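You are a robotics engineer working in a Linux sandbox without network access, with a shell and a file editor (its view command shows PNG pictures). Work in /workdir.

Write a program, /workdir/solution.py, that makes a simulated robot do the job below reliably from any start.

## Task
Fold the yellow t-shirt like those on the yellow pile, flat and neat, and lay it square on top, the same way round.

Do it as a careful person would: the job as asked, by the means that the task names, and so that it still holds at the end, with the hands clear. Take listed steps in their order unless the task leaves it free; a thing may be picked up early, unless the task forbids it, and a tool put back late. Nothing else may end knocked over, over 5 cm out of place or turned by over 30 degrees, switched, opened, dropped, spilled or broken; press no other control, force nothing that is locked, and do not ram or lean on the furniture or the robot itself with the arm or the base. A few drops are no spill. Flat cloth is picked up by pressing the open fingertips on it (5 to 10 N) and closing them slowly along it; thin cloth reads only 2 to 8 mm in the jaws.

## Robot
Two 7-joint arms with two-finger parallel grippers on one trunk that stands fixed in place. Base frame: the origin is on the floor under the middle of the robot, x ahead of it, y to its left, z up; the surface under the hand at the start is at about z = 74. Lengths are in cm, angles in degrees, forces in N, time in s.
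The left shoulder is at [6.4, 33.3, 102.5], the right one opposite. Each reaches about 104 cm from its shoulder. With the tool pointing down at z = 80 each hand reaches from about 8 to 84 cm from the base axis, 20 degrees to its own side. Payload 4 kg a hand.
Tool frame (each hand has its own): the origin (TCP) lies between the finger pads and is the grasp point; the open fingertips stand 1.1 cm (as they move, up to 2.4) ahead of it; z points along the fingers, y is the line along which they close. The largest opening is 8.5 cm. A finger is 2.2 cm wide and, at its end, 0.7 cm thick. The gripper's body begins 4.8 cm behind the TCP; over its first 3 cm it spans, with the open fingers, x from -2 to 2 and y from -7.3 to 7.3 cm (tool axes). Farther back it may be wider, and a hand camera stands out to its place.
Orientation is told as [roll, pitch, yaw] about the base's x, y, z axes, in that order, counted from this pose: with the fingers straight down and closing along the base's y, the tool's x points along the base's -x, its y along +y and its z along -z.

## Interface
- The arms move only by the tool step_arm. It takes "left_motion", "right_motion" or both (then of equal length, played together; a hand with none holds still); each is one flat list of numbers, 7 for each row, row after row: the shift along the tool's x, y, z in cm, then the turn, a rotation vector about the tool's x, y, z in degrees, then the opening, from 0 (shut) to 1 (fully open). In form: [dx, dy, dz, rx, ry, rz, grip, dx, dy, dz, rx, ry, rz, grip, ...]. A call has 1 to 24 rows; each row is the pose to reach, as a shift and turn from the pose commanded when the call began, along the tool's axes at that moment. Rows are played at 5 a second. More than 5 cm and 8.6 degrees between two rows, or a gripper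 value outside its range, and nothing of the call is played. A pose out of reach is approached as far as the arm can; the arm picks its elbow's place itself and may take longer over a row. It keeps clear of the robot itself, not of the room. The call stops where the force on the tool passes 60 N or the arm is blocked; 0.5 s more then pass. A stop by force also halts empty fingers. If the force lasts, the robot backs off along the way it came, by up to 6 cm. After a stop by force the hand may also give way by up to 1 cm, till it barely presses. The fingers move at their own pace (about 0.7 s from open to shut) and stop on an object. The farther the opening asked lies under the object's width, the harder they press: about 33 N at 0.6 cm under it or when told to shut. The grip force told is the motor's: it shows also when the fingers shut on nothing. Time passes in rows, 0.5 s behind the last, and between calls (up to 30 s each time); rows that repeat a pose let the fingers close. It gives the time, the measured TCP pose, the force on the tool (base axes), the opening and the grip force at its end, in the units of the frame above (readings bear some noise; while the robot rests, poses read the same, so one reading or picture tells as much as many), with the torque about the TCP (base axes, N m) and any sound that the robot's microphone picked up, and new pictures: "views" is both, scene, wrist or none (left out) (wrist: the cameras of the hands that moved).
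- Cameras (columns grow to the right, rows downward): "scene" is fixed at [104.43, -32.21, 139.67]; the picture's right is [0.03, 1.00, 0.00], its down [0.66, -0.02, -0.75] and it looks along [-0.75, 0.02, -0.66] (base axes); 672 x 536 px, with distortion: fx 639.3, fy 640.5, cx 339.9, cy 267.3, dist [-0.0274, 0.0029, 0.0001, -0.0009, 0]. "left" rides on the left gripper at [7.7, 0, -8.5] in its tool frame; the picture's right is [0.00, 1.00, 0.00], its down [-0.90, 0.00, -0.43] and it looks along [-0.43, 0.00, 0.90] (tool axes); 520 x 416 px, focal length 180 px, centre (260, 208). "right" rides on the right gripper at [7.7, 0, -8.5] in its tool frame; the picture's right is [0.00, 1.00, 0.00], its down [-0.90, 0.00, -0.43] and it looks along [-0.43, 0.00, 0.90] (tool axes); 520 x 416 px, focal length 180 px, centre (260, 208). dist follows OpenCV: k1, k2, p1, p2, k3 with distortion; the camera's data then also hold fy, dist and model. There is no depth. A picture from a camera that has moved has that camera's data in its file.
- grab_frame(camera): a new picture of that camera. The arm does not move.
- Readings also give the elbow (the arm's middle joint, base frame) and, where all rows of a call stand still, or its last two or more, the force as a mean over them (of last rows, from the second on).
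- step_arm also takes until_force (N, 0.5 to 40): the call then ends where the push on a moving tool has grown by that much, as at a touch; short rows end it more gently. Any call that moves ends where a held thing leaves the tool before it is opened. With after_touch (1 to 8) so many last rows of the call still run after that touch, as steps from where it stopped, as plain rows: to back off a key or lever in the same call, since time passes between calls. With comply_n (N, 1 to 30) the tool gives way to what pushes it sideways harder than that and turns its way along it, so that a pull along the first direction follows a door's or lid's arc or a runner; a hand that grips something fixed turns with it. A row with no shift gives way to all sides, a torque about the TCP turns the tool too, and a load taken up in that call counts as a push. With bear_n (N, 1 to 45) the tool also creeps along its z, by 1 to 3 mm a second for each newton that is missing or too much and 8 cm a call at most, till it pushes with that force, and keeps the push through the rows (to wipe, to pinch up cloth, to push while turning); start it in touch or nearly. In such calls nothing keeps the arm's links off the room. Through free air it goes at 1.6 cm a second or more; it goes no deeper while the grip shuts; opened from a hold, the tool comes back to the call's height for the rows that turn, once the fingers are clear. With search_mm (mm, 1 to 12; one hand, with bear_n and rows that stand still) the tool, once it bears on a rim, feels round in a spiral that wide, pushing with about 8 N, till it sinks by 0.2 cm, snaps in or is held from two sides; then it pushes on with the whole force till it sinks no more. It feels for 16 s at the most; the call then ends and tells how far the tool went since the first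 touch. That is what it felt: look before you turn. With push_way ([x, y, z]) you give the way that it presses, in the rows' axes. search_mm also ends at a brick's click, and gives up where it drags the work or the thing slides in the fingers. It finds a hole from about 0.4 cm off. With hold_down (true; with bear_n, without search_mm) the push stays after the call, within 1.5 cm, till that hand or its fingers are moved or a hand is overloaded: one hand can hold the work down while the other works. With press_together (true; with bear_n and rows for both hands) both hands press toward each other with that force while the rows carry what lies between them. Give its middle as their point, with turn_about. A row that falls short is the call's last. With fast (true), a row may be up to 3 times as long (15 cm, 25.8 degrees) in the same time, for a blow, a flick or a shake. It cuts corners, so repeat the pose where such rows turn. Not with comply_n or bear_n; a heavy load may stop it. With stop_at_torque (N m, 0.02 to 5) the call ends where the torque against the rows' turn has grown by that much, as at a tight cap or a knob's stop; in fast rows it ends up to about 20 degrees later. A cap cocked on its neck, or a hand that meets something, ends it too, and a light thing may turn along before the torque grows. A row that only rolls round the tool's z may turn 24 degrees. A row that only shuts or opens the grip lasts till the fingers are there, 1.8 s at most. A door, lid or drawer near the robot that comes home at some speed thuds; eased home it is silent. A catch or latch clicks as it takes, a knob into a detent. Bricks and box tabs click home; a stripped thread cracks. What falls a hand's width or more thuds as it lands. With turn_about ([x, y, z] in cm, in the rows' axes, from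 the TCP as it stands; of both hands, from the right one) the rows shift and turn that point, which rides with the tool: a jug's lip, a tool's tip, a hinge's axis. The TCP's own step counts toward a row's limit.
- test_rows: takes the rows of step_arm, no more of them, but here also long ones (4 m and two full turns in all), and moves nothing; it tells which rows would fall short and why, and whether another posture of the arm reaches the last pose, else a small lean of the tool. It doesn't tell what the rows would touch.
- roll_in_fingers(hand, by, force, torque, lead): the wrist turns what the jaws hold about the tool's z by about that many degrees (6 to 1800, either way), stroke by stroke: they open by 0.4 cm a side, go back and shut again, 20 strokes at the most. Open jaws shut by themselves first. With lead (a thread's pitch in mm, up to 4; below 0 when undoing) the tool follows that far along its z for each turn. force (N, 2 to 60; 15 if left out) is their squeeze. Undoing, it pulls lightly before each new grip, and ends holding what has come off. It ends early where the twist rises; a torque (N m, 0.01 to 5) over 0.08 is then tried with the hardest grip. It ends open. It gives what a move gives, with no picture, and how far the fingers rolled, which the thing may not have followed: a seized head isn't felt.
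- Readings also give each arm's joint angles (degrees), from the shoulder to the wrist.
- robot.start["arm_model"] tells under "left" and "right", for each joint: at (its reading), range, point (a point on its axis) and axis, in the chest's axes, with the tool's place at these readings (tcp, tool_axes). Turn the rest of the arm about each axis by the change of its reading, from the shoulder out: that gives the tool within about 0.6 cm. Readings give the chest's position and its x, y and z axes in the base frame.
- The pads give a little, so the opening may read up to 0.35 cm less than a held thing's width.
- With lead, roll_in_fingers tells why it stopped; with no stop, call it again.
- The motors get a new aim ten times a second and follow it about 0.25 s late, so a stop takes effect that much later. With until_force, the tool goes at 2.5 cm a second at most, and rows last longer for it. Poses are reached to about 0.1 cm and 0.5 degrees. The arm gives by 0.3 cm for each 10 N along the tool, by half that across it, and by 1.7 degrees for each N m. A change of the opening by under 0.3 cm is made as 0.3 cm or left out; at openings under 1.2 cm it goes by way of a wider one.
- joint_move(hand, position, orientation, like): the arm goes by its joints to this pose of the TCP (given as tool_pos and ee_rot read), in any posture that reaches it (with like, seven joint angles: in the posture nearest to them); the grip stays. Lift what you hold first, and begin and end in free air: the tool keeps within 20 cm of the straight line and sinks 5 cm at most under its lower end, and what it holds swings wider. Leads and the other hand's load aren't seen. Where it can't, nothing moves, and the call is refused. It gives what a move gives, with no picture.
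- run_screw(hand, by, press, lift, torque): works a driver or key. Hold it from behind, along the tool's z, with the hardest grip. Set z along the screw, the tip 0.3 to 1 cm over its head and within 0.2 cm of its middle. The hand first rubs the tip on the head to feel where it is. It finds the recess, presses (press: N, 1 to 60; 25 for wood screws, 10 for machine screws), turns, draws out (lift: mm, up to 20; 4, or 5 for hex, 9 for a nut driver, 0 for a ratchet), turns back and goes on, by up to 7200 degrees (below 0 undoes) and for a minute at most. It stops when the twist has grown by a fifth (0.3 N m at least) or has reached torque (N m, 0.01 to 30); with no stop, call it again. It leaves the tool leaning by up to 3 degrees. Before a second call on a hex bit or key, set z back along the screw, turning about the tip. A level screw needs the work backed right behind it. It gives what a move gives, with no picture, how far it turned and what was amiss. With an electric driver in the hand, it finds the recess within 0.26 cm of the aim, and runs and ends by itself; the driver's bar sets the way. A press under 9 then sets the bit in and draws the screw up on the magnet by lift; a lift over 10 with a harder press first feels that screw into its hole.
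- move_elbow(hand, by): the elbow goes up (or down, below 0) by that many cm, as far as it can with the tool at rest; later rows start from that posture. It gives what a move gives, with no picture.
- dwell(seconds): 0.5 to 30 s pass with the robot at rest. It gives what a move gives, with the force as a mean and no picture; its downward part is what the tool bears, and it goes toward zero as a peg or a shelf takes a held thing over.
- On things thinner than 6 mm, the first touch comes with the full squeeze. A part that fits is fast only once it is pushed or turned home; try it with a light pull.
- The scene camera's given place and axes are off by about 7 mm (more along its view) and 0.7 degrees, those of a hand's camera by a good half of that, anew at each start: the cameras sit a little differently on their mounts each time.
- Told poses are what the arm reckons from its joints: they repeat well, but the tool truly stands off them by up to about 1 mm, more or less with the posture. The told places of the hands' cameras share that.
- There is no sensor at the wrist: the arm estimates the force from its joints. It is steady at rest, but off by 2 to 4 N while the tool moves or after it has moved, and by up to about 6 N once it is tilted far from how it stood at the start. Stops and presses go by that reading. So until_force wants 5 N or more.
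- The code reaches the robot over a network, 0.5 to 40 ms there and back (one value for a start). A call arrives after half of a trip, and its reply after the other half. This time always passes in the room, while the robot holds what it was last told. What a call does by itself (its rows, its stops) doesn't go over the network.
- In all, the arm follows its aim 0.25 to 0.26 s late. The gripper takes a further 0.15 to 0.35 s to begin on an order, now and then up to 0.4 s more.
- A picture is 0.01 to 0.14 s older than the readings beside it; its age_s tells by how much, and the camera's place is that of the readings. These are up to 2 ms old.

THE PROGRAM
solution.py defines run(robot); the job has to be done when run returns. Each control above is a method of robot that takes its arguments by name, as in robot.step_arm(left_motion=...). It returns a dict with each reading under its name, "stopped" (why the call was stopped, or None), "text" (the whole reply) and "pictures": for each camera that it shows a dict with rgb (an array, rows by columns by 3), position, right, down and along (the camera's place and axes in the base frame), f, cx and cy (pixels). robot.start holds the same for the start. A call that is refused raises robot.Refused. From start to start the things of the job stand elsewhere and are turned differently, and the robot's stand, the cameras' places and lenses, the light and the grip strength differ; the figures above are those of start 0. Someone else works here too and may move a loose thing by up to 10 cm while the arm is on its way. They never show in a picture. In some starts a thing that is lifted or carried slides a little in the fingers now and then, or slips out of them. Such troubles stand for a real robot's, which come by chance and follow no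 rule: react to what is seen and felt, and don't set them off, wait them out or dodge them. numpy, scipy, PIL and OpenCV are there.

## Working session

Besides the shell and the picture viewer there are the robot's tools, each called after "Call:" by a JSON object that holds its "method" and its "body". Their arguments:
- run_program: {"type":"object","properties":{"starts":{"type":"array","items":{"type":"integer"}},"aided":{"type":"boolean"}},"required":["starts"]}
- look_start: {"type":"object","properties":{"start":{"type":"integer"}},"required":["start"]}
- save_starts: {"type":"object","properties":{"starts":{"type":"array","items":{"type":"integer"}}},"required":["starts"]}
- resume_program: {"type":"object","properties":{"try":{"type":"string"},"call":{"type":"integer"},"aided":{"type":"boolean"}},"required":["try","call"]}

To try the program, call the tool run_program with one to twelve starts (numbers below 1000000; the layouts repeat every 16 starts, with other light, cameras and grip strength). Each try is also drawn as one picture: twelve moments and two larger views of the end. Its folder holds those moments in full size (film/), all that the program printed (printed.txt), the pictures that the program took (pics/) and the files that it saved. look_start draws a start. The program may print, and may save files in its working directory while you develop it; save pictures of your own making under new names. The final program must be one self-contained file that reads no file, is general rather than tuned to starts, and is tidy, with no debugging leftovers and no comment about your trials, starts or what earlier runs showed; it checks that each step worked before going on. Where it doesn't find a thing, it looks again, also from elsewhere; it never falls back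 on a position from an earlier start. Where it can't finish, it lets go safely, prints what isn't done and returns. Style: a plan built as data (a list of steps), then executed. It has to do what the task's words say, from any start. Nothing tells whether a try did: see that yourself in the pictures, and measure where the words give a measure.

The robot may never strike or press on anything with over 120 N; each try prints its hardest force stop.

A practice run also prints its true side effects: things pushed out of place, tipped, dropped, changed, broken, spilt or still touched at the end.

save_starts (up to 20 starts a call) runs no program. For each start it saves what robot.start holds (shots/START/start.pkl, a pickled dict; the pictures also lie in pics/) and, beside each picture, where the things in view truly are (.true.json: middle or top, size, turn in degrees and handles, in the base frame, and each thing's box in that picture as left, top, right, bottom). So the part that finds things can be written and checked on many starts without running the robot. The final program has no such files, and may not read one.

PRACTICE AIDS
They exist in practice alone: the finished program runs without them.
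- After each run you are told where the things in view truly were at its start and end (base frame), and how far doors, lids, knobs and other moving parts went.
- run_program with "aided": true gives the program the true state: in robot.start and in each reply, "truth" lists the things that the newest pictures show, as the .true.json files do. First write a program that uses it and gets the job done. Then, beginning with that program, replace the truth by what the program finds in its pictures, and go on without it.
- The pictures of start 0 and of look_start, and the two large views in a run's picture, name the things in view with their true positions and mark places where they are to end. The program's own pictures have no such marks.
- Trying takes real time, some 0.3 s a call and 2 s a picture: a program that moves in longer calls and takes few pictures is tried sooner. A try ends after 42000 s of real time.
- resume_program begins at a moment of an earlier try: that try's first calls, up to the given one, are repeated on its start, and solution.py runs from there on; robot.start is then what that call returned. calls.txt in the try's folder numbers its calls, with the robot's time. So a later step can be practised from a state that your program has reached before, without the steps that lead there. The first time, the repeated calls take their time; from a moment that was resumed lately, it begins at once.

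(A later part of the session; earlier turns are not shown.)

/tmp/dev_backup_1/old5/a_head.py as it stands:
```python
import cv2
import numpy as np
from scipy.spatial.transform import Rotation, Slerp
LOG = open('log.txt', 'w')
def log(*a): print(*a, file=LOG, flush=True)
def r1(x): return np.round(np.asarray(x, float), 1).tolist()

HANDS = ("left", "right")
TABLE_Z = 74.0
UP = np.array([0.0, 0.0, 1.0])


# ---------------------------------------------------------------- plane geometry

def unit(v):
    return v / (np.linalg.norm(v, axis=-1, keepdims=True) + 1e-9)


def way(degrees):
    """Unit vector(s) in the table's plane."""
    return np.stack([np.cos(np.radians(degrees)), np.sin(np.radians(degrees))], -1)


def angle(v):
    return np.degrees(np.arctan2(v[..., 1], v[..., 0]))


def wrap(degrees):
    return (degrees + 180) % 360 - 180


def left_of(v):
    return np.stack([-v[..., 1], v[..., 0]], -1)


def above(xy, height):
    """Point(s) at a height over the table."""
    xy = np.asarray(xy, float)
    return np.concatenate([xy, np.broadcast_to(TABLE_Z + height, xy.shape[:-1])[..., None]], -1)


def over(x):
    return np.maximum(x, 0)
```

View /workdir/pics/v.png

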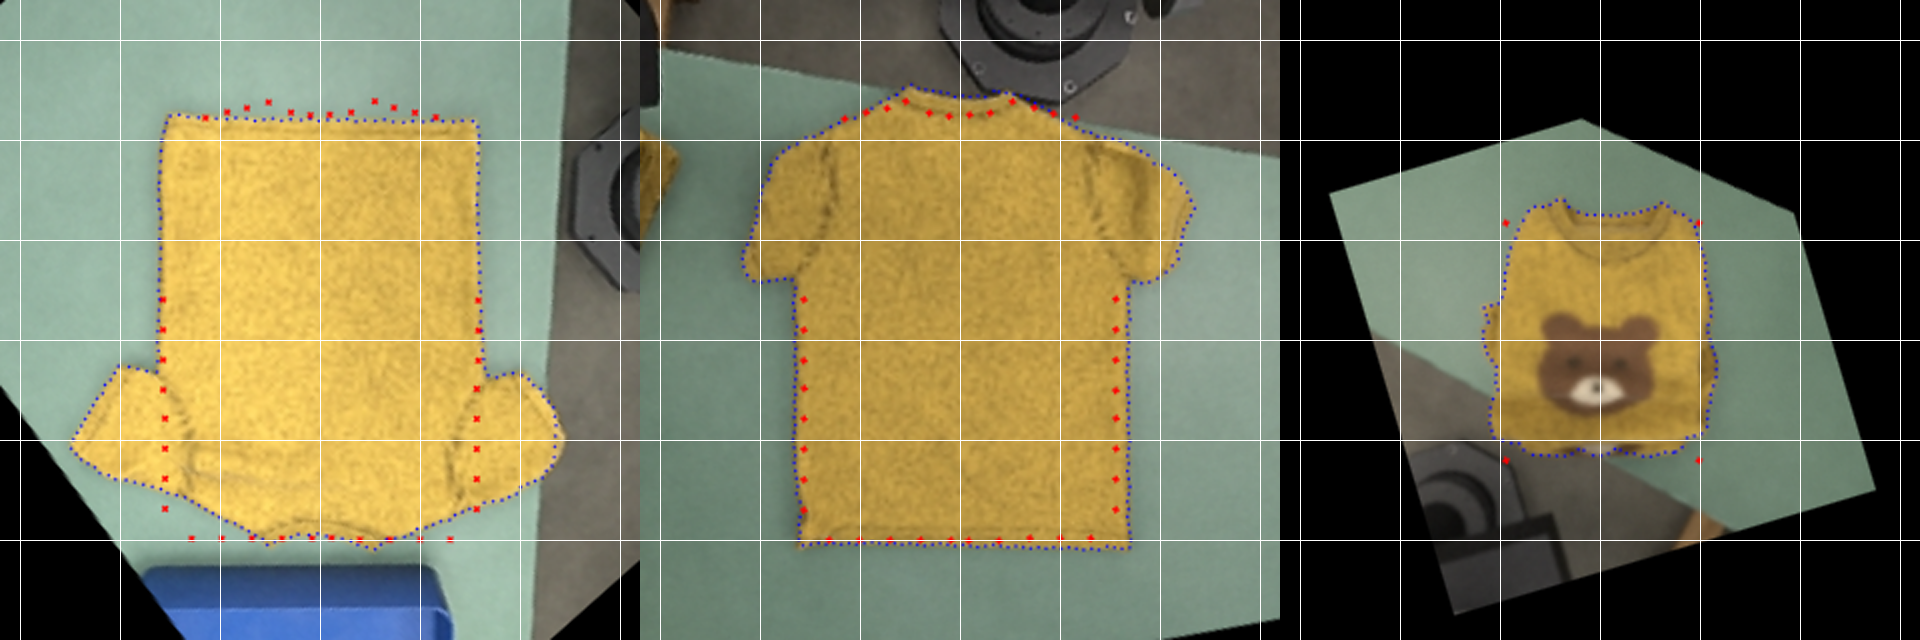

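```bash
cd /workdir; ls; ls dev; wc -l dev/*.py solution.py; cat dev/build.sh; cat dev/key.py
```

```text
dev
pics
runs
shots
solution.py
start0
a_head.py
b_arm.py
base.py
build.sh
c_see.py
d_job.py
e2.py
e3.py
key.py
lay16.py
lib.py
load.py
mall.sh
mock.py
mockrun.py
old
old5
old6
ortho.py
see.py
sheet.py
strip.py
t1.py
topmap.py
vs.py
world.py
    69 dev/a_head.py
   307 dev/b_arm.py
    97 dev/base.py
   224 dev/c_see.py
   624 dev/d_job.py
    47 dev/e2.py
   244 dev/e3.py
     8 dev/key.py
    16 dev/lay16.py
    68 dev/lib.py
    14 dev/load.py
   103 dev/mock.py
    12 dev/mockrun.py
    15 dev/ortho.py
    52 dev/see.py
    12 dev/sheet.py
    22 dev/strip.py
    15 dev/t1.py
    32 dev/topmap.py
    14 dev/vs.py
    95 dev/world.py
  1232 solution.py
  3322 total
cd /workdir && cat dev/a_head.py dev/b_arm.py dev/c_see.py dev/key.py dev/d_job.py > solution.py
KEY={(49.0, -57.0): 0, (44.0, -53.0): 1, (42.0, -56.0): 2, (43.0, -57.0): 3, (49.0, -59.0): 4, (32.0, -48.0): 5, (42.0, -46.0): 6, (44.0, -62.0): 7, (45.0, -11.0): 8, (38.0, -57.0): 9, (48.0, -25.0): 10, (48.0, -58.0): 11, (40.0, -52.0): 12, (39.0, -49.0): 13, (44.0, -50.0): 14, (46.0, -43.0): 15}  #dev
V = {}  #dev
def variants(robot):  #dev
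    p = np.array(robot.start['right_tool_pos'][:2]); k = KEY[min(KEY, key=lambda q: np.linalg.norm(p - q))]  #dev
    i = [1, 2, 3, 4, 5, 7, 8, 10, 11, 12, 13, 14, 0, 6, 9, 15].index(k)  #dev
    V.update(bear=i % 2, taut=i // 2 % 2, lays=3, least=0, shift=[0, 1.2, 0.5][i % 3], small=[2.5, 3.0][i // 3 % 2], sweep=[2.0, 0.8][i // 6 % 2],  #dev
             half=-1 if k in (1, 3, 5, 13, 14, 8) else 1, margin=0.5, wide=[4.5, 3.5][(i + i // 4) % 2], final=[2.5, 1.0][i // 3 % 2], first=[1, -1][i // 4 % 2])  #dev
    log('start', k, V)  #dev
```

```bash
cd /workdir; cat dev/a_head.py dev/b_arm.py
```

```text
from contextlib import suppress

import cv2
import numpy as np
from scipy.ndimage import map_coordinates
from scipy.optimize import least_squares
from scipy.spatial.transform import Rotation, Slerp
LOG = open('log.txt', 'w')  #dev
def log(*a): print(*a, file=LOG, flush=True)  #dev
def r1(x): return np.round(np.asarray(x, float), 1).tolist()  #dev

HANDS = ("left", "right")
TABLE_Z = 74.0
UP = np.array([0.0, 0.0, 1.0])


# ---------------------------------------------------------------- plane geometry

def unit(v):
    return v / (np.linalg.norm(v, axis=-1, keepdims=True) + 1e-9)


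def way(degrees):
    """Unit vector(s) in the table's plane."""
    return np.stack([np.cos(np.radians(degrees)), np.sin(np.radians(degrees))], -1)


def angle(v):
    return np.degrees(np.arctan2(v[..., 1], v[..., 0]))


def wrap(degrees):
    return (degrees + 180) % 360 - 180


def left_of(v):
    return np.stack([-v[..., 1], v[..., 0]], -1)


def above(xy, height):
    """Point(s) at a height over the table."""
    xy = np.asarray(xy, float)
    return np.concatenate([xy, np.broadcast_to(TABLE_Z + height, xy.shape[:-1])[..., None]], -1)


def over(x):
    return np.maximum(x, 0)


def apart(a, b):
    return np.linalg.norm(a - b, axis=-1)


class Frame:
    """A garment's own axes on the table: y runs toward the collar, x to the right of that."""

    def __init__(self, origin, up):
        self.origin, self.up, self.right = origin, up, -left_of(up)

    def at(self, x, y):
        return self.origin + np.multiply.outer(x, self.right) + np.multiply.outer(y, self.up)

    def own(self, xy):
        return (xy - self.origin) @ self.right, (xy - self.origin) @ self.up


class Setback(Exception):
    """A step did not work out; the text says how."""



# ---------------------------------------------------------------- the arms

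SHOULDER = {"left": np.array([6.2, 33.1, 102.5]), "right": np.array([6.2, -33.1, 102.5])}
UPPER_ARM, FOREARM, HAND = 42.1, 31.4, 33.3     # the hand: from the wrist to the fingertips
TIP = 2.3                                       # nearly shut fingertips stand this far ahead of the TCP
FULL_OPEN = 8.5
CAMERA = np.array([7.7, 0.0, -8.5 - TIP])       # from the fingertips, in the tool's axes
BULK = np.array([[0, 0, -2, 1.8], [0, 3.5, -7, 2.5], [0, -3.5, -7, 2.5], [0, 0, -13, 5], [0, 0, -22, 5],
                 [0, 0, -33, 6], [7.5, 2, -12, 2.5], [7.5, -2, -12, 2.5], [-3.5, 0, -12, 3]])  # balls
RADII = np.r_[BULK[:, 3], [5.5] * 7]


def tool(heading, lean=0.0, roll=0.0):
    """Tool axes: the camera faces along the heading, the fingers lean that way and roll to the left."""
    heading, lean, roll = (a[..., None] for a in np.broadcast_arrays(*map(np.radians, (heading, lean, roll))))
    ahead = np.concatenate([np.cos(heading), np.sin(heading), 0 * heading], -1)
    up = np.cos(roll) * UP + np.sin(roll) * np.cross(ahead, UP)
    sine, cosine = np.sin(lean), np.cos(lean)
    return np.stack([cosine * ahead + sine * up, np.cross(ahead, up), sine * ahead - cosine * up], -1)


def heading_of(axes):
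    return angle(axes[:2, 1]) + 90


def between(first, second, share):
    return Slerp([0, 1], Rotation.from_matrix([first, second]))(share).as_matrix()


def sag(axes):
    """How far the lowest corner of nearly shut fingers lies under the middle of their tips."""
    return 1.1 * abs(axes[2, 0]) + 2.0 * abs(axes[2, 1])


def bearing(hand, point):
    return angle(np.asarray(point)[..., :2] - SHOULDER[hand][:2])


def arm_joints(hand, tip, fingers):
    """Wrist and (raised) elbow for fingertips at `tip` that point along `fingers`."""
    wrist = tip - HAND * fingers
    line = wrist - SHOULDER[hand]
    far = np.linalg.norm(line, axis=-1, keepdims=True)
    out = line / far
    run = np.clip((far ** 2 + UPPER_ARM ** 2 - FOREARM ** 2) / (2 * far), -UPPER_ARM, UPPER_ARM)
    rise = np.sqrt(UPPER_ARM ** 2 - run ** 2)
    return wrist, SHOULDER[hand] + run * out + rise * unit(UP - out * out[..., 2:])


def wrist_bend(hand, tip, fingers):
    wrist, elbow = arm_joints(hand, tip, fingers)
    return np.degrees(np.arccos(np.clip((unit(wrist - elbow) * fingers).sum(-1), -1, 1)))


def strain(hand, tip, fingers):
    """Above zero where the arm cannot take this pose."""
    far = apart(tip - HAND * fingers, SHOULDER[hand])
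    return np.max([far - 71.8, 26.5 - far, (wrist_bend(hand, tip, fingers) - 111) / 3], 0)


def within_reach(hand, tip):
    """The point, drawn in level toward the shoulder if the stretched arm does not come so far."""
    out = tip - SHOULDER[hand]
    share = min(1, np.sqrt(over(104 ** 2 - out[2] ** 2)) / np.linalg.norm(out[:2]))
    return SHOULDER[hand] + out * (share, share, 1)


def eased(hand, tip, axes):
    """The axes, tilted no more than the arm needs to hold the fingertips there."""
    if strain(hand, tip, axes[:, 2]) <= 0:
        return axes
    tilts = np.arange(-90, 100, 0.5)
    turns = Rotation.from_rotvec(np.outer(tilts, np.r_[way(bearing(hand, tip) - 90), 0]), degrees=True)
    best = np.argmin(1000 * over(strain(hand, tip, turns.apply(axes[:, 2]))) + np.abs(tilts))
    return turns[best].as_matrix() @ axes


def lean_table():
    leans = np.array(sorted(range(-20, 92, 2), key=abs))
    out, height = np.meshgrid(np.arange(0.5, 120), np.arange(0, 72, 2), indexing="ij")
    tip = above(np.stack([out, 0 * out], -1) + SHOULDER["left"][:2], height)[:, :, None]
    fine = strain("left", tip, tool(0, leans)[..., 2]) <= -0.5
    return np.where(fine.any(-1), leans[fine.argmax(-1)], 180)


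LEANS = lean_table()


def lean_needed(hand, xy, height):
    """Least lean with which the hand reaches these places; 180 where it cannot."""
    return LEANS[np.minimum(apart(xy, SHOULDER[hand][:2]), 119).astype(int), int(min(height, 70) / 2)]


def effort(hand, xy, height=0):
    """A cost for working at these places, which rises steeply toward the end of the reach."""
    lean = np.abs(lean_needed(hand, xy, height))
    if height > 8:
        return over(lean - 60) / 10 + 100 * (lean > 84)
    return (lean / 40) ** 2 + over(lean - 42) / 2 + 100 * (lean > 54)


def body(hand, tip, axes):
    """The centres of the balls (see RADII) that fill gripper and arm."""
    wrist, elbow = arm_joints(hand, tip, axes[..., 2])
    links = [wrist + share * (elbow - wrist) for share in (1 / 3, 2 / 3, 1)]
    links += [elbow + share * (SHOULDER[hand] - elbow) for share in (0.25, 0.5, 0.75, 1)]
    gripper = tip[..., None, :] + np.einsum("...ij,bj->...bi", axes, BULK[:, :3])
    return np.concatenate([gripper, np.stack(links, -2)], -2)


def room_between(left, right):
    """The gap between two bodies."""
    square = (left ** 2).sum(-1)[..., None] + (right ** 2).sum(-1)[..., None, :] - 2 * left @ np.swapaxes(right, -1, -2)
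    return (np.sqrt(over(square)) - RADII - RADII[:, None]).min((-1, -2))


def crowding(left_xy, right_xy, height=0):
    """A cost for the arms being in each other's way with their fingertips at these places."""
    bodies = [body(hand, above(xy, height), tool(bearing(hand, xy), np.minimum(lean_needed(hand, xy, height), 90)))
              for hand, xy in zip(HANDS, (left_xy, right_xy))]
    return (over(10 - room_between(*bodies)) / 5) ** 2


# How a hand may stand on a point: the cost of a degree off the heading, the most lean, the most roll.
PINCHING, LAYING, LOOSE, ALOFT = (1 / 25, 55, 0), (1 / 20, 55, 30), (1 / 90, 55, 0), (1 / 60, 86, 75)


def postures(hand, tip, headings, manner):
    """The best few ways (costs, axes) to stand on a point, near one of these headings."""
    twisting, most_lean, most_roll = manner
    own = bearing(hand, tip)
    heads = wrap(np.r_[np.arange(-120, 121, 10), np.array(headings) - own])
    head, lean, roll = (a.ravel() for a in np.meshgrid(
        own + heads[np.abs(heads) < 130], np.arange(-24, most_lean, 2), np.arange(-most_roll, most_roll + 1, 15)))
    axes = tool(head, lean, roll)
    fingers = axes[..., 2]
    tilt = np.degrees(np.arccos(-fingers[:, 2]))
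    stretch = np.maximum(strain(hand, tip, fingers), strain(hand, tip + 3 * UP, fingers))
    cost = (twisting * np.min([np.abs(wrap(head - h)) for h in headings], 0) + np.abs(head - own) / 300
            + tilt / 40 + over(tilt - most_lean + 15) / 6 + np.abs(roll) / (most_roll + 10)
            + 20 * over(stretch + 0.4) + over(28 - wrist_bend(hand, tip, fingers)) / 8)
    order = np.argsort(cost)
    kinds = np.unique((head // 20 * 10000 + lean // 10 * 100 + roll // 15)[order], return_index=True)[1]
    best = order[np.sort(kinds)[:80 if most_roll else 30]]
    return cost[best], axes[best]


def view_pose(hand, xy, height):
    """A pose whose camera, at this height, has the place in the middle of what the fingers leave free."""
    head = bearing(hand, xy)
    for lean in range(10, 70, 2):
        axes = tool(head, lean)
        tip = above(xy - way(head) * height * np.tan(np.radians(lean - 6)), height) - axes @ CAMERA
        if strain(hand, tip, axes[:, 2]) <= -2:
            break
    return tip, axes, FULL_OPEN


class Arms:
    """Moves the fingertips of one or both hands along straight legs."""

    def __init__(self, robot):
        self.robot = robot
        self.state = dict(robot.start)
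        self.opening = {hand: min(self.width(hand), FULL_OPEN) for hand in HANDS}
        self.opening = {hand: w if w > 2 else 0.0 for hand, w in self.opening.items()}  #dev
        self.calls, self.truths = 0, {}  #dev
        self.note(robot.start)  #dev

    def note(self, reply):  #dev
        for t in reply.get('truth', []):  #dev
            if t['name'] == 'yellow t-shirt': self.truths['shirt'] = t  #dev
            if t['name'].startswith('folded'): self.truths[round((t['centre'][2] - 75) / 2.1)] = t  #dev
  #dev
    def call(self, control, **arguments):
        try:
            reply = getattr(self.robot, control)(**arguments)
        except self.robot.Refused as refusal:
            raise Setback(f"the robot refused a move ({refusal})") from None
        self.state.update(reply)
        self.calls += 1; self.note(reply)  #dev
        return reply

    def axes(self, hand):
        turn = Rotation.from_euler("xyz", self.state[hand + "_ee_rot"], degrees=True)
        return turn.as_matrix() @ np.diag([-1.0, 1, -1])

    def tip(self, hand):
        return np.array(self.state[hand + "_tool_pos"], float) + TIP * self.axes(hand)[:, 2]

    def body(self, hand):
        return body(hand, self.tip(hand), self.axes(hand))

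    def width(self, hand):
        return self.state[hand + "_width"]

    def push(self, hand):
        return self.state[hand + "_force"][2]

    def picture(self, camera):
        return self.call("grab_frame", camera=camera)["pictures"][camera]

    def stances(self, tips, headings, manner):
        """Tool axes for each of these hands on its point, with room between the arms."""
        options = {hand: postures(hand, tip, headings[hand], manner) for hand, tip in tips.items()}
        bodies = [body(hand, tips[hand], options[hand][1]) if hand in tips else self.body(hand)[None] for hand in HANDS]
        costs = [options[hand][0] if hand in tips else np.zeros(1) for hand in HANDS]
        gap = room_between(bodies[0][:, None], bodies[1][None])
        cost = costs[0][:, None] + costs[1] + over(9 - gap) / 2 + 2 * over(4 - gap)
        best = dict(zip(HANDS, np.unravel_index(np.argmin(cost), cost.shape)))
        return {hand: options[hand][1][best[hand]] for hand in tips}

    def rows(self, legs, fast=False):
        """Cuts legs into rows. A leg maps a hand to (fingertips, axes, opening), None keeping a part;
        it may also name its least number of "rows" and its longest "step"."""
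        hands = [hand for hand in HANDS if any(hand in leg for leg in legs)]
        now = {hand: (self.tip(hand), self.axes(hand), self.opening[hand]) for hand in hands}
        rows = {hand: [] for hand in hands}
        shares = np.linspace(0, 1, 21)
        for leg in legs:
            need, moves = np.full(20, leg.get("rows", 1) / 20.01), {}
            for hand in hands:
                start = now[hand]
                goal = [old if new is None else new for new, old in zip((*leg.get(hand, ()), None, None, None), start)]
                goal[0] = within_reach(hand, goal[0])
                turns = Rotation.from_matrix([start[1]] + [
                    eased(hand, start[0] + s * (goal[0] - start[0]), axes)
                    for s, axes in zip(shares[1:], between(start[1], goal[1], shares[1:]))])
                step = apart(goal[0], start[0]) / 20 / leg.get("step", 13.5 if fast else 4.5)
                swing = np.degrees((turns[1:] * turns[:-1].inv()).magnitude()) / (24 if fast else 8)
                need = np.maximum(need, np.maximum(step, swing))
                moves[hand] = start, goal, Slerp(shares, turns)
                now[hand] = goal[0], turns[-1].as_matrix(), goal[2]
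            total = np.r_[0, np.cumsum(need)]
            for s in np.interp(np.linspace(0, total[-1], int(np.ceil(total[-1])) + 1)[1:], total, shares):
                for hand, (start, goal, turns) in moves.items():
                    rows[hand].append((start[0] + s * (goal[0] - start[0]), turns(s).as_matrix(),
                                       start[2] + s * (goal[2] - start[2])))
        return rows

    def clearance(self, rows):
        """The least gap between the arms along these rows."""
        return room_between(*(body(hand, *(np.array([row[i] for row in rows[hand]]) for i in (0, 1)))
                              if hand in rows else self.body(hand) for hand in HANDS)).min()

    def play(self, rows, **options):
        """Plays rows; tells whether a touch that was asked for ended them."""
        if self.clearance(rows) < 3.5: log('   TIGHT', self.calls + 1, round(self.clearance(rows), 1))  #dev
        for first in range(0, len(next(iter(rows.values()))), 24):
            goals = {}
            for hand, path in rows.items():
                here, axes, flat = np.array(self.state[hand + "_tool_pos"]), self.axes(hand), []
                for goals[hand], turned, self.opening[hand] in path[first:first + 24]:
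                    flat += [*(axes.T @ (goals[hand] - TIP * turned[:, 2] - here)),
                             *Rotation.from_matrix(axes.T @ turned).as_rotvec(degrees=True),
                             np.clip(self.opening[hand] / FULL_OPEN, 0, 1)]
                options[hand + "_motion"] = [float(x) for x in flat]
            stopped = self.call("step_arm", **options)["stopped"]
            if stopped and "until_force" in options:
                return True
            if stopped:
                raise Setback(stopped)
            if "bear_n" not in options and any(apart(goal, self.tip(hand)) > 2.5 for hand, goal in goals.items()):
                log('   SHORT', self.state['text'][:300])  #dev
                raise Setback("an arm fell short")
        return False

    def go(self, *legs, **options):
        return self.play(self.rows(legs, options.get("fast")), **options)

    def travel(self, goals, *first):
        """Takes empty hands quickly through free air, one after the other where they would meet."""
        orders = [[goals]] + [[{hand: goals[hand]} for hand in order] for order in (HANDS, HANDS[::-1]) if len(goals) > 1]
        options = []
        for order in orders:
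            options.append(self.rows([*first, *order], True))
            if self.clearance(options[-1]) > 5:
                break
        self.play(max(options, key=lambda rows: min(self.clearance(rows), 5)), fast=True)

    def unwinding(self, hand, goal):
        """A pose on the way to the goal that unwinds the wrist's last joint."""
        model = self.robot.start["arm_model"][hand]
        sense = np.sign(np.dot(model["axis"][6], model["tool_axes"][2]))
        roll = -0.6 * sense * self.state[hand + "_joint angles"][6]
        return (self.tip(hand) + goal[0]) / 2, self.axes(hand) @ Rotation.from_euler("z", roll, degrees=True).as_matrix()

    def right_wrists(self, hands):
        """Turns back a wrist that has flipped over; the hands must be in free air."""
        for hand in hands:
            joints = self.state[hand + "_joint angles"]
            if abs(joints[4]) > 125 or joints[5] < -10:
                log('   FLIPPED', hand, joints)  #dev
                self.call("joint_move", hand=hand, position=self.state[hand + "_tool_pos"],
                          orientation=self.state[hand + "_ee_rot"], like=[*joints[:4], 0, 70, 0])

    def show(self, tag):  #dev
        st = self.state  #dev
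        log(f"[{self.calls}] {tag} t={st['clock']}", *[f"\n    {h[0]}: {r1(self.tip(h))} head {wrap(heading_of(self.axes(h))):.0f} lean {np.degrees(np.arcsin(self.axes(h)[2,0])):.0f} roll {np.degrees(np.arcsin(self.axes(h)[2,1])):.0f} F{st[h+'_force']} w{st[h+'_width']} q{[round(q) for q in st[h+'_joint angles']]}" for h in HANDS])  #dev
  #dev
    def tell(self, frame=None):  #dev
        t = self.truths.get('shirt')  #dev
        if not t: return  #dev
        own = lambda P: [r1([*frame.own(np.array(p[:2])), p[2] - 74]) for p in P] if frame else P  #dev
        log('   truth', 'own', own(t['own_corners']), 'neck', own([t['neck']]), 'corners', own(t['corners']), {k: t[k] for k in t if k not in ('own_corners', 'neck', 'corners', 'name', 'box')})  #dev
```

```bash
cd /workdir; cat dev/c_see.py
```

```text
# ---------------------------------------------------------------- pictures

def project(shot, points):
    """Pixels of points in a picture; far outside it for those that cannot be in it."""
    d = np.asarray(points, float) - np.array(shot["position"])
    depth = d @ shot["along"]
    depth = np.where(depth > 1, depth, np.nan)
    x, y = d @ shot["right"] / depth, d @ shot["down"] / depth
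    if "dist" in shot:
        k1, k2, p1, p2, k3 = shot["dist"]
        r = x * x + y * y
        k = np.where(r < 1, 1 + k1 * r + k2 * r ** 2 + k3 * r ** 3, np.nan)
        x, y = x * k + 2 * p1 * x * y + p2 * (r + 2 * x * x), y * k + p1 * (r + 2 * y * y) + 2 * p2 * x * y
    pixels = np.stack([shot["f"] * x + shot["cx"], shot.get("fy", shot["f"]) * y + shot["cy"]], -1)
    return np.nan_to_num(pixels, nan=-99.0).clip(-9999, 9999).astype(np.float32)


def sample(shot, points, image):
    pixels = project(shot, points)
    return cv2.remap(image, pixels[..., 0], pixels[..., 1], cv2.INTER_LINEAR)


def sample_mask(shot, points, mask):
    return sample(shot, points, mask.astype(np.uint8) * 255) > 127


def channels(shot):
    return cv2.GaussianBlur(shot["rgb"].astype(np.float32), (0, 0), 0.7).transpose(2, 0, 1)


def is_table(shot):
    r, g, b = channels(shot)
    tint = (g - r) / (g + 1)
    green = (g > 1.01 * b) & (b > 0.88 * r)
    sure = green & (tint > 0.08) & (g > 60)
    if not sure.any():
        return sure
    return green & (tint > 0.45 * np.median(tint[sure])) & (g > 0.55 * np.median(g[sure]))


def is_dyed(shot):
    """Pixels of the shirts' strong yellow or of the print's brown."""
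    r, g, b = channels(shot)
    return opened((r > 0.97 * g) & (r - b > 0.45 * r) & (r > 30), 1)


def is_print(shot):
    r, g, b = channels(shot)
    dyed, redness = is_dyed(shot), (r - g) / (np.abs(r - b) + 1)
    return opened(dyed & (redness > np.percentile(redness[dyed], 30) + 0.13), 1) if dyed.any() else dyed


def is_cloth(shot):
    """Dyed pixels with their blurred rim and the pale spot inside the print."""
    r, g, b = channels(shot)
    dyed = is_dyed(shot)
    return dyed | grown(dyed, 1) & (r - b > 0.3 * r) | grown(is_print(shot), 12) & (r > g) & (r - b > 0.1 * r) & (r > 110)


def disc(radius):
    return cv2.getStructuringElement(cv2.MORPH_ELLIPSE, (2 * radius + 1, 2 * radius + 1))


def opened(mask, radius):
    return cv2.morphologyEx(mask.astype(np.uint8), cv2.MORPH_OPEN, disc(radius)) > 0


def grown(mask, radius):
    return cv2.dilate(mask.astype(np.uint8), disc(radius)) > 0


def outline(mask):
    """Cells (row, column) round the largest patch of a mask."""
    return max(cv2.findContours(mask.astype(np.uint8), cv2.RETR_EXTERNAL, cv2.CHAIN_APPROX_NONE)[0],
               key=cv2.contourArea)[:, 0, ::-1]


def filled(cells, shape):
    return cv2.fillPoly(np.zeros(shape, np.uint8), [np.ascontiguousarray(cells[:, ::-1], np.int32)], 1) > 0


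def largest(mask):
    """The largest patch, with its holes filled."""
    return filled(outline(mask), mask.shape) if mask.any() else mask


def hull(mask):
    return filled(cv2.convexHull(np.argwhere(mask).astype(np.int32))[:, 0], mask.shape)


class Grid:
    """Square cells on the table's plane, from the corner `low` to the corner `high`."""

    def __init__(self, low, high, cell):
        self.low, self.cell = np.array(low, float), cell
        self.xy = np.stack(np.meshgrid(*(np.arange(a, b, cell) for a, b in zip(low, high)), indexing="ij"), -1)

    def read(self, values, xy):
        cells = np.moveaxis((xy - self.low) / self.cell, -1, 0)
        return map_coordinates(values, cells.reshape(2, -1), float, 1, "nearest").reshape(cells.shape[1:])

    def depth(self, mask):
        """Distance to the mask's edge: positive inside it, negative outside."""
        inside, outside = (cv2.distanceTransform(m.astype(np.uint8), cv2.DIST_L2, 5) for m in (mask, ~mask))
        return (inside - outside + 0.5 - mask) * self.cell


ROOM = Grid((0, -150), (160, 110), 0.5)


def table_seen(shots):
    return opened(np.any([sample_mask(s, above(ROOM.xy, 0), is_table(s)) for s in shots], 0), 2)


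def front_edge(top):
    """The table's near edge: the direction into the table, and its distance from the base."""
    rim = ROOM.xy[tuple(outline(top).T)]
    best = (0,)
    for into in way(np.arange(-80, 80, 0.5)):
        far = rim @ into
        near = np.percentile(far, 3) + 0.5
        best = max(best, ((np.abs(far - near) < 0.8).sum(), into, near), key=lambda b: b[0])
    return best[1:]


# ---------------------------------------------------------------- garments seen from above

BODY, LENGTH, NECK = 15.7, 44.2, 5.3            # the shirt: half its width, its length, half its collar
CREASE = 0.045                                  # shading that marks a wrinkle


def both_sides(*strokes):
    """Points along strokes (start, end, count) and along their mirror images, as x and y."""
    half = np.concatenate([np.linspace(*stroke) for stroke in strokes])
    return np.concatenate([half, half * (-1, 1)]).T


def flat_shape():
    """The outline of the spread shirt, without its sleeves."""
    return both_sides(((1, 0), (13, 0), 5), ((BODY, 3), (BODY, 24), 8),
                      ((11.5, LENGTH - 2.1), (NECK, LENGTH - 0.4), 4), ((3, LENGTH - 1.5), (1, LENGTH - 1.8), 2))


def folded_shape(width, length):
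    """The outline of the shirt with its sides folded in, from the collar down to this length."""
    return both_sides(((1, 0), (width / 2 - 2, 0), 4), ((width / 2, 2), (width / 2, length - 4), 8),
                      ((7.5, length - 1.7), (NECK - 0.5, length - 0.2), 3), ((3, length - 0.9), (1, length - 1.1), 2))


class View:
    """The cloth round a place as a picture shows it, mapped onto the level at which it lies."""

    def __init__(self, shot, centre, height, radius, allowed):
        self.grid = Grid(centre - radius, centre + radius, 0.25)
        level = above(self.grid.xy, height)
        allowed, brown = allowed(level), sample_mask(shot, level, is_print(shot))
        yellow = largest(opened(sample_mask(shot, level, is_dyed(shot)) & ~brown & allowed, 1))
        if self.area(yellow) < 15:
            raise Setback("no cloth is in view")
        self.mask = largest(opened(sample_mask(shot, level, is_cloth(shot)) & allowed & grown(hull(yellow), 3), 1))
        self.print = largest(opened(brown & self.mask, 2))
        self.light = np.log(sample(shot, level, channels(shot)[1]) + 5)
        self.depth = cv2.GaussianBlur(self.grid.depth(self.mask), (0, 0), 1.2)
        self.points, self.rim = self.grid.xy[self.mask], self.grid.xy[tuple(outline(self.mask).T)]
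        self.centre = self.points.mean(0)
        self.face_up = self.area(self.print) > 25
        self.image = sample(shot, level, shot['rgb'])  #dev

    def area(self, mask):
        return mask.sum() * self.grid.cell ** 2

    def fit(self, shape, frame, size=(), most=np.inf):
        """The frame and size with which a shape lies on the cloth's edge, and how far the cloth passes its points."""
        def misfit(values):
            return np.minimum(self.grid.read(self.depth, Frame(values[:2], way(values[2])).at(*shape(*values[3:]))), most)

        found = least_squares(misfit, [*frame.origin, angle(frame.up), *size], loss="soft_l1", f_scale=0.5, max_nfev=40)
        return Frame(found.x[:2], way(found.x[2])), found.x[3:], found.fun

    def fit_folded(self):
        """Frame, size and a measure of misfit of a folded shirt that shows its print."""
        if not self.face_up:
            raise Setback("no folded shirt shows its print")
        emblem, fits = self.grid.xy[self.print].mean(0), []
        for up in way(np.arange(0, 360, 45)):
            frame, size, misfit = self.fit(folded_shape, Frame(emblem - 5 * up, up), (0.6 * 2 * BODY, LENGTH / 2))
            fits.append((frame, size, np.abs(misfit).mean() + apart(frame.at(0, 5), emblem) / 5))
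        return min(fits, key=lambda fit: fit[2])

    def wrinkles(self, frame, width, low, high):
        """The share of a patch of plain cloth that is shaded by wrinkles."""
        x, y = frame.own(self.grid.xy)
        plain = ((self.depth > 1.2) & ~grown(self.print, 5)).astype(np.float32)
        fine, broad = (cv2.GaussianBlur(self.light * plain, (0, 0), s) / (cv2.GaussianBlur(plain, (0, 0), s) + 1e-6)
                       for s in (2, 8))
        patch = (plain > 0) & (np.abs(x) < width / 2) & (y > low) & (y < high)
        return (np.abs(fine - broad) > CREASE)[patch].mean() if patch.any() else 1.0

    def grip(self, scores):
        """The point of the rim that scores best, and the direction from there into the cloth."""
        point = self.rim[np.argmax(scores)]
        return point, unit(self.points[apart(self.points, point) < 4].mean(0) - point)

    def sharpness(self):
        """For each point of the rim, how little cloth lies round it."""
        share = cv2.filter2D(self.mask.astype(np.float32), -1, disc(12) / disc(12).sum())
        return 1 - self.grid.read(share, self.rim)

    def extent(self, xy, direction):
        """How far the cloth reaches from a point along a direction."""
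        across, along = Frame(xy, direction).own(self.rim)
        near = np.abs(across) < max(0.5, np.abs(across).min() + 0.2)
        return along[near].max()

    def draw(self, name, frame, shape=None, marks=()):  #dev
        im = self.image[..., ::-1].copy(); px = lambda p: tuple(int(v) for v in ((p - self.grid.low) * 4)[::-1])  #dev
        for p in self.rim[::3]: im[px(p)[::-1]] = (255, 0, 0)  #dev
        if shape is not None:  #dev
            for p in frame.at(*shape): cv2.circle(im, px(p), 1, (0, 0, 255), -1)  #dev
        for p in marks: cv2.circle(im, px(p), 3, (255, 0, 255), 1)  #dev
        X, Y = np.meshgrid(np.arange(-32, 32, 0.2), np.arange(54, -10, -0.2))  #dev
        c = ((frame.at(X, Y) - self.grid.low) * 4).astype(np.float32)  #dev
        cv2.imwrite(name + '.png', cv2.remap(im, c[..., 1], c[..., 0], cv2.INTER_LINEAR))  #dev
```

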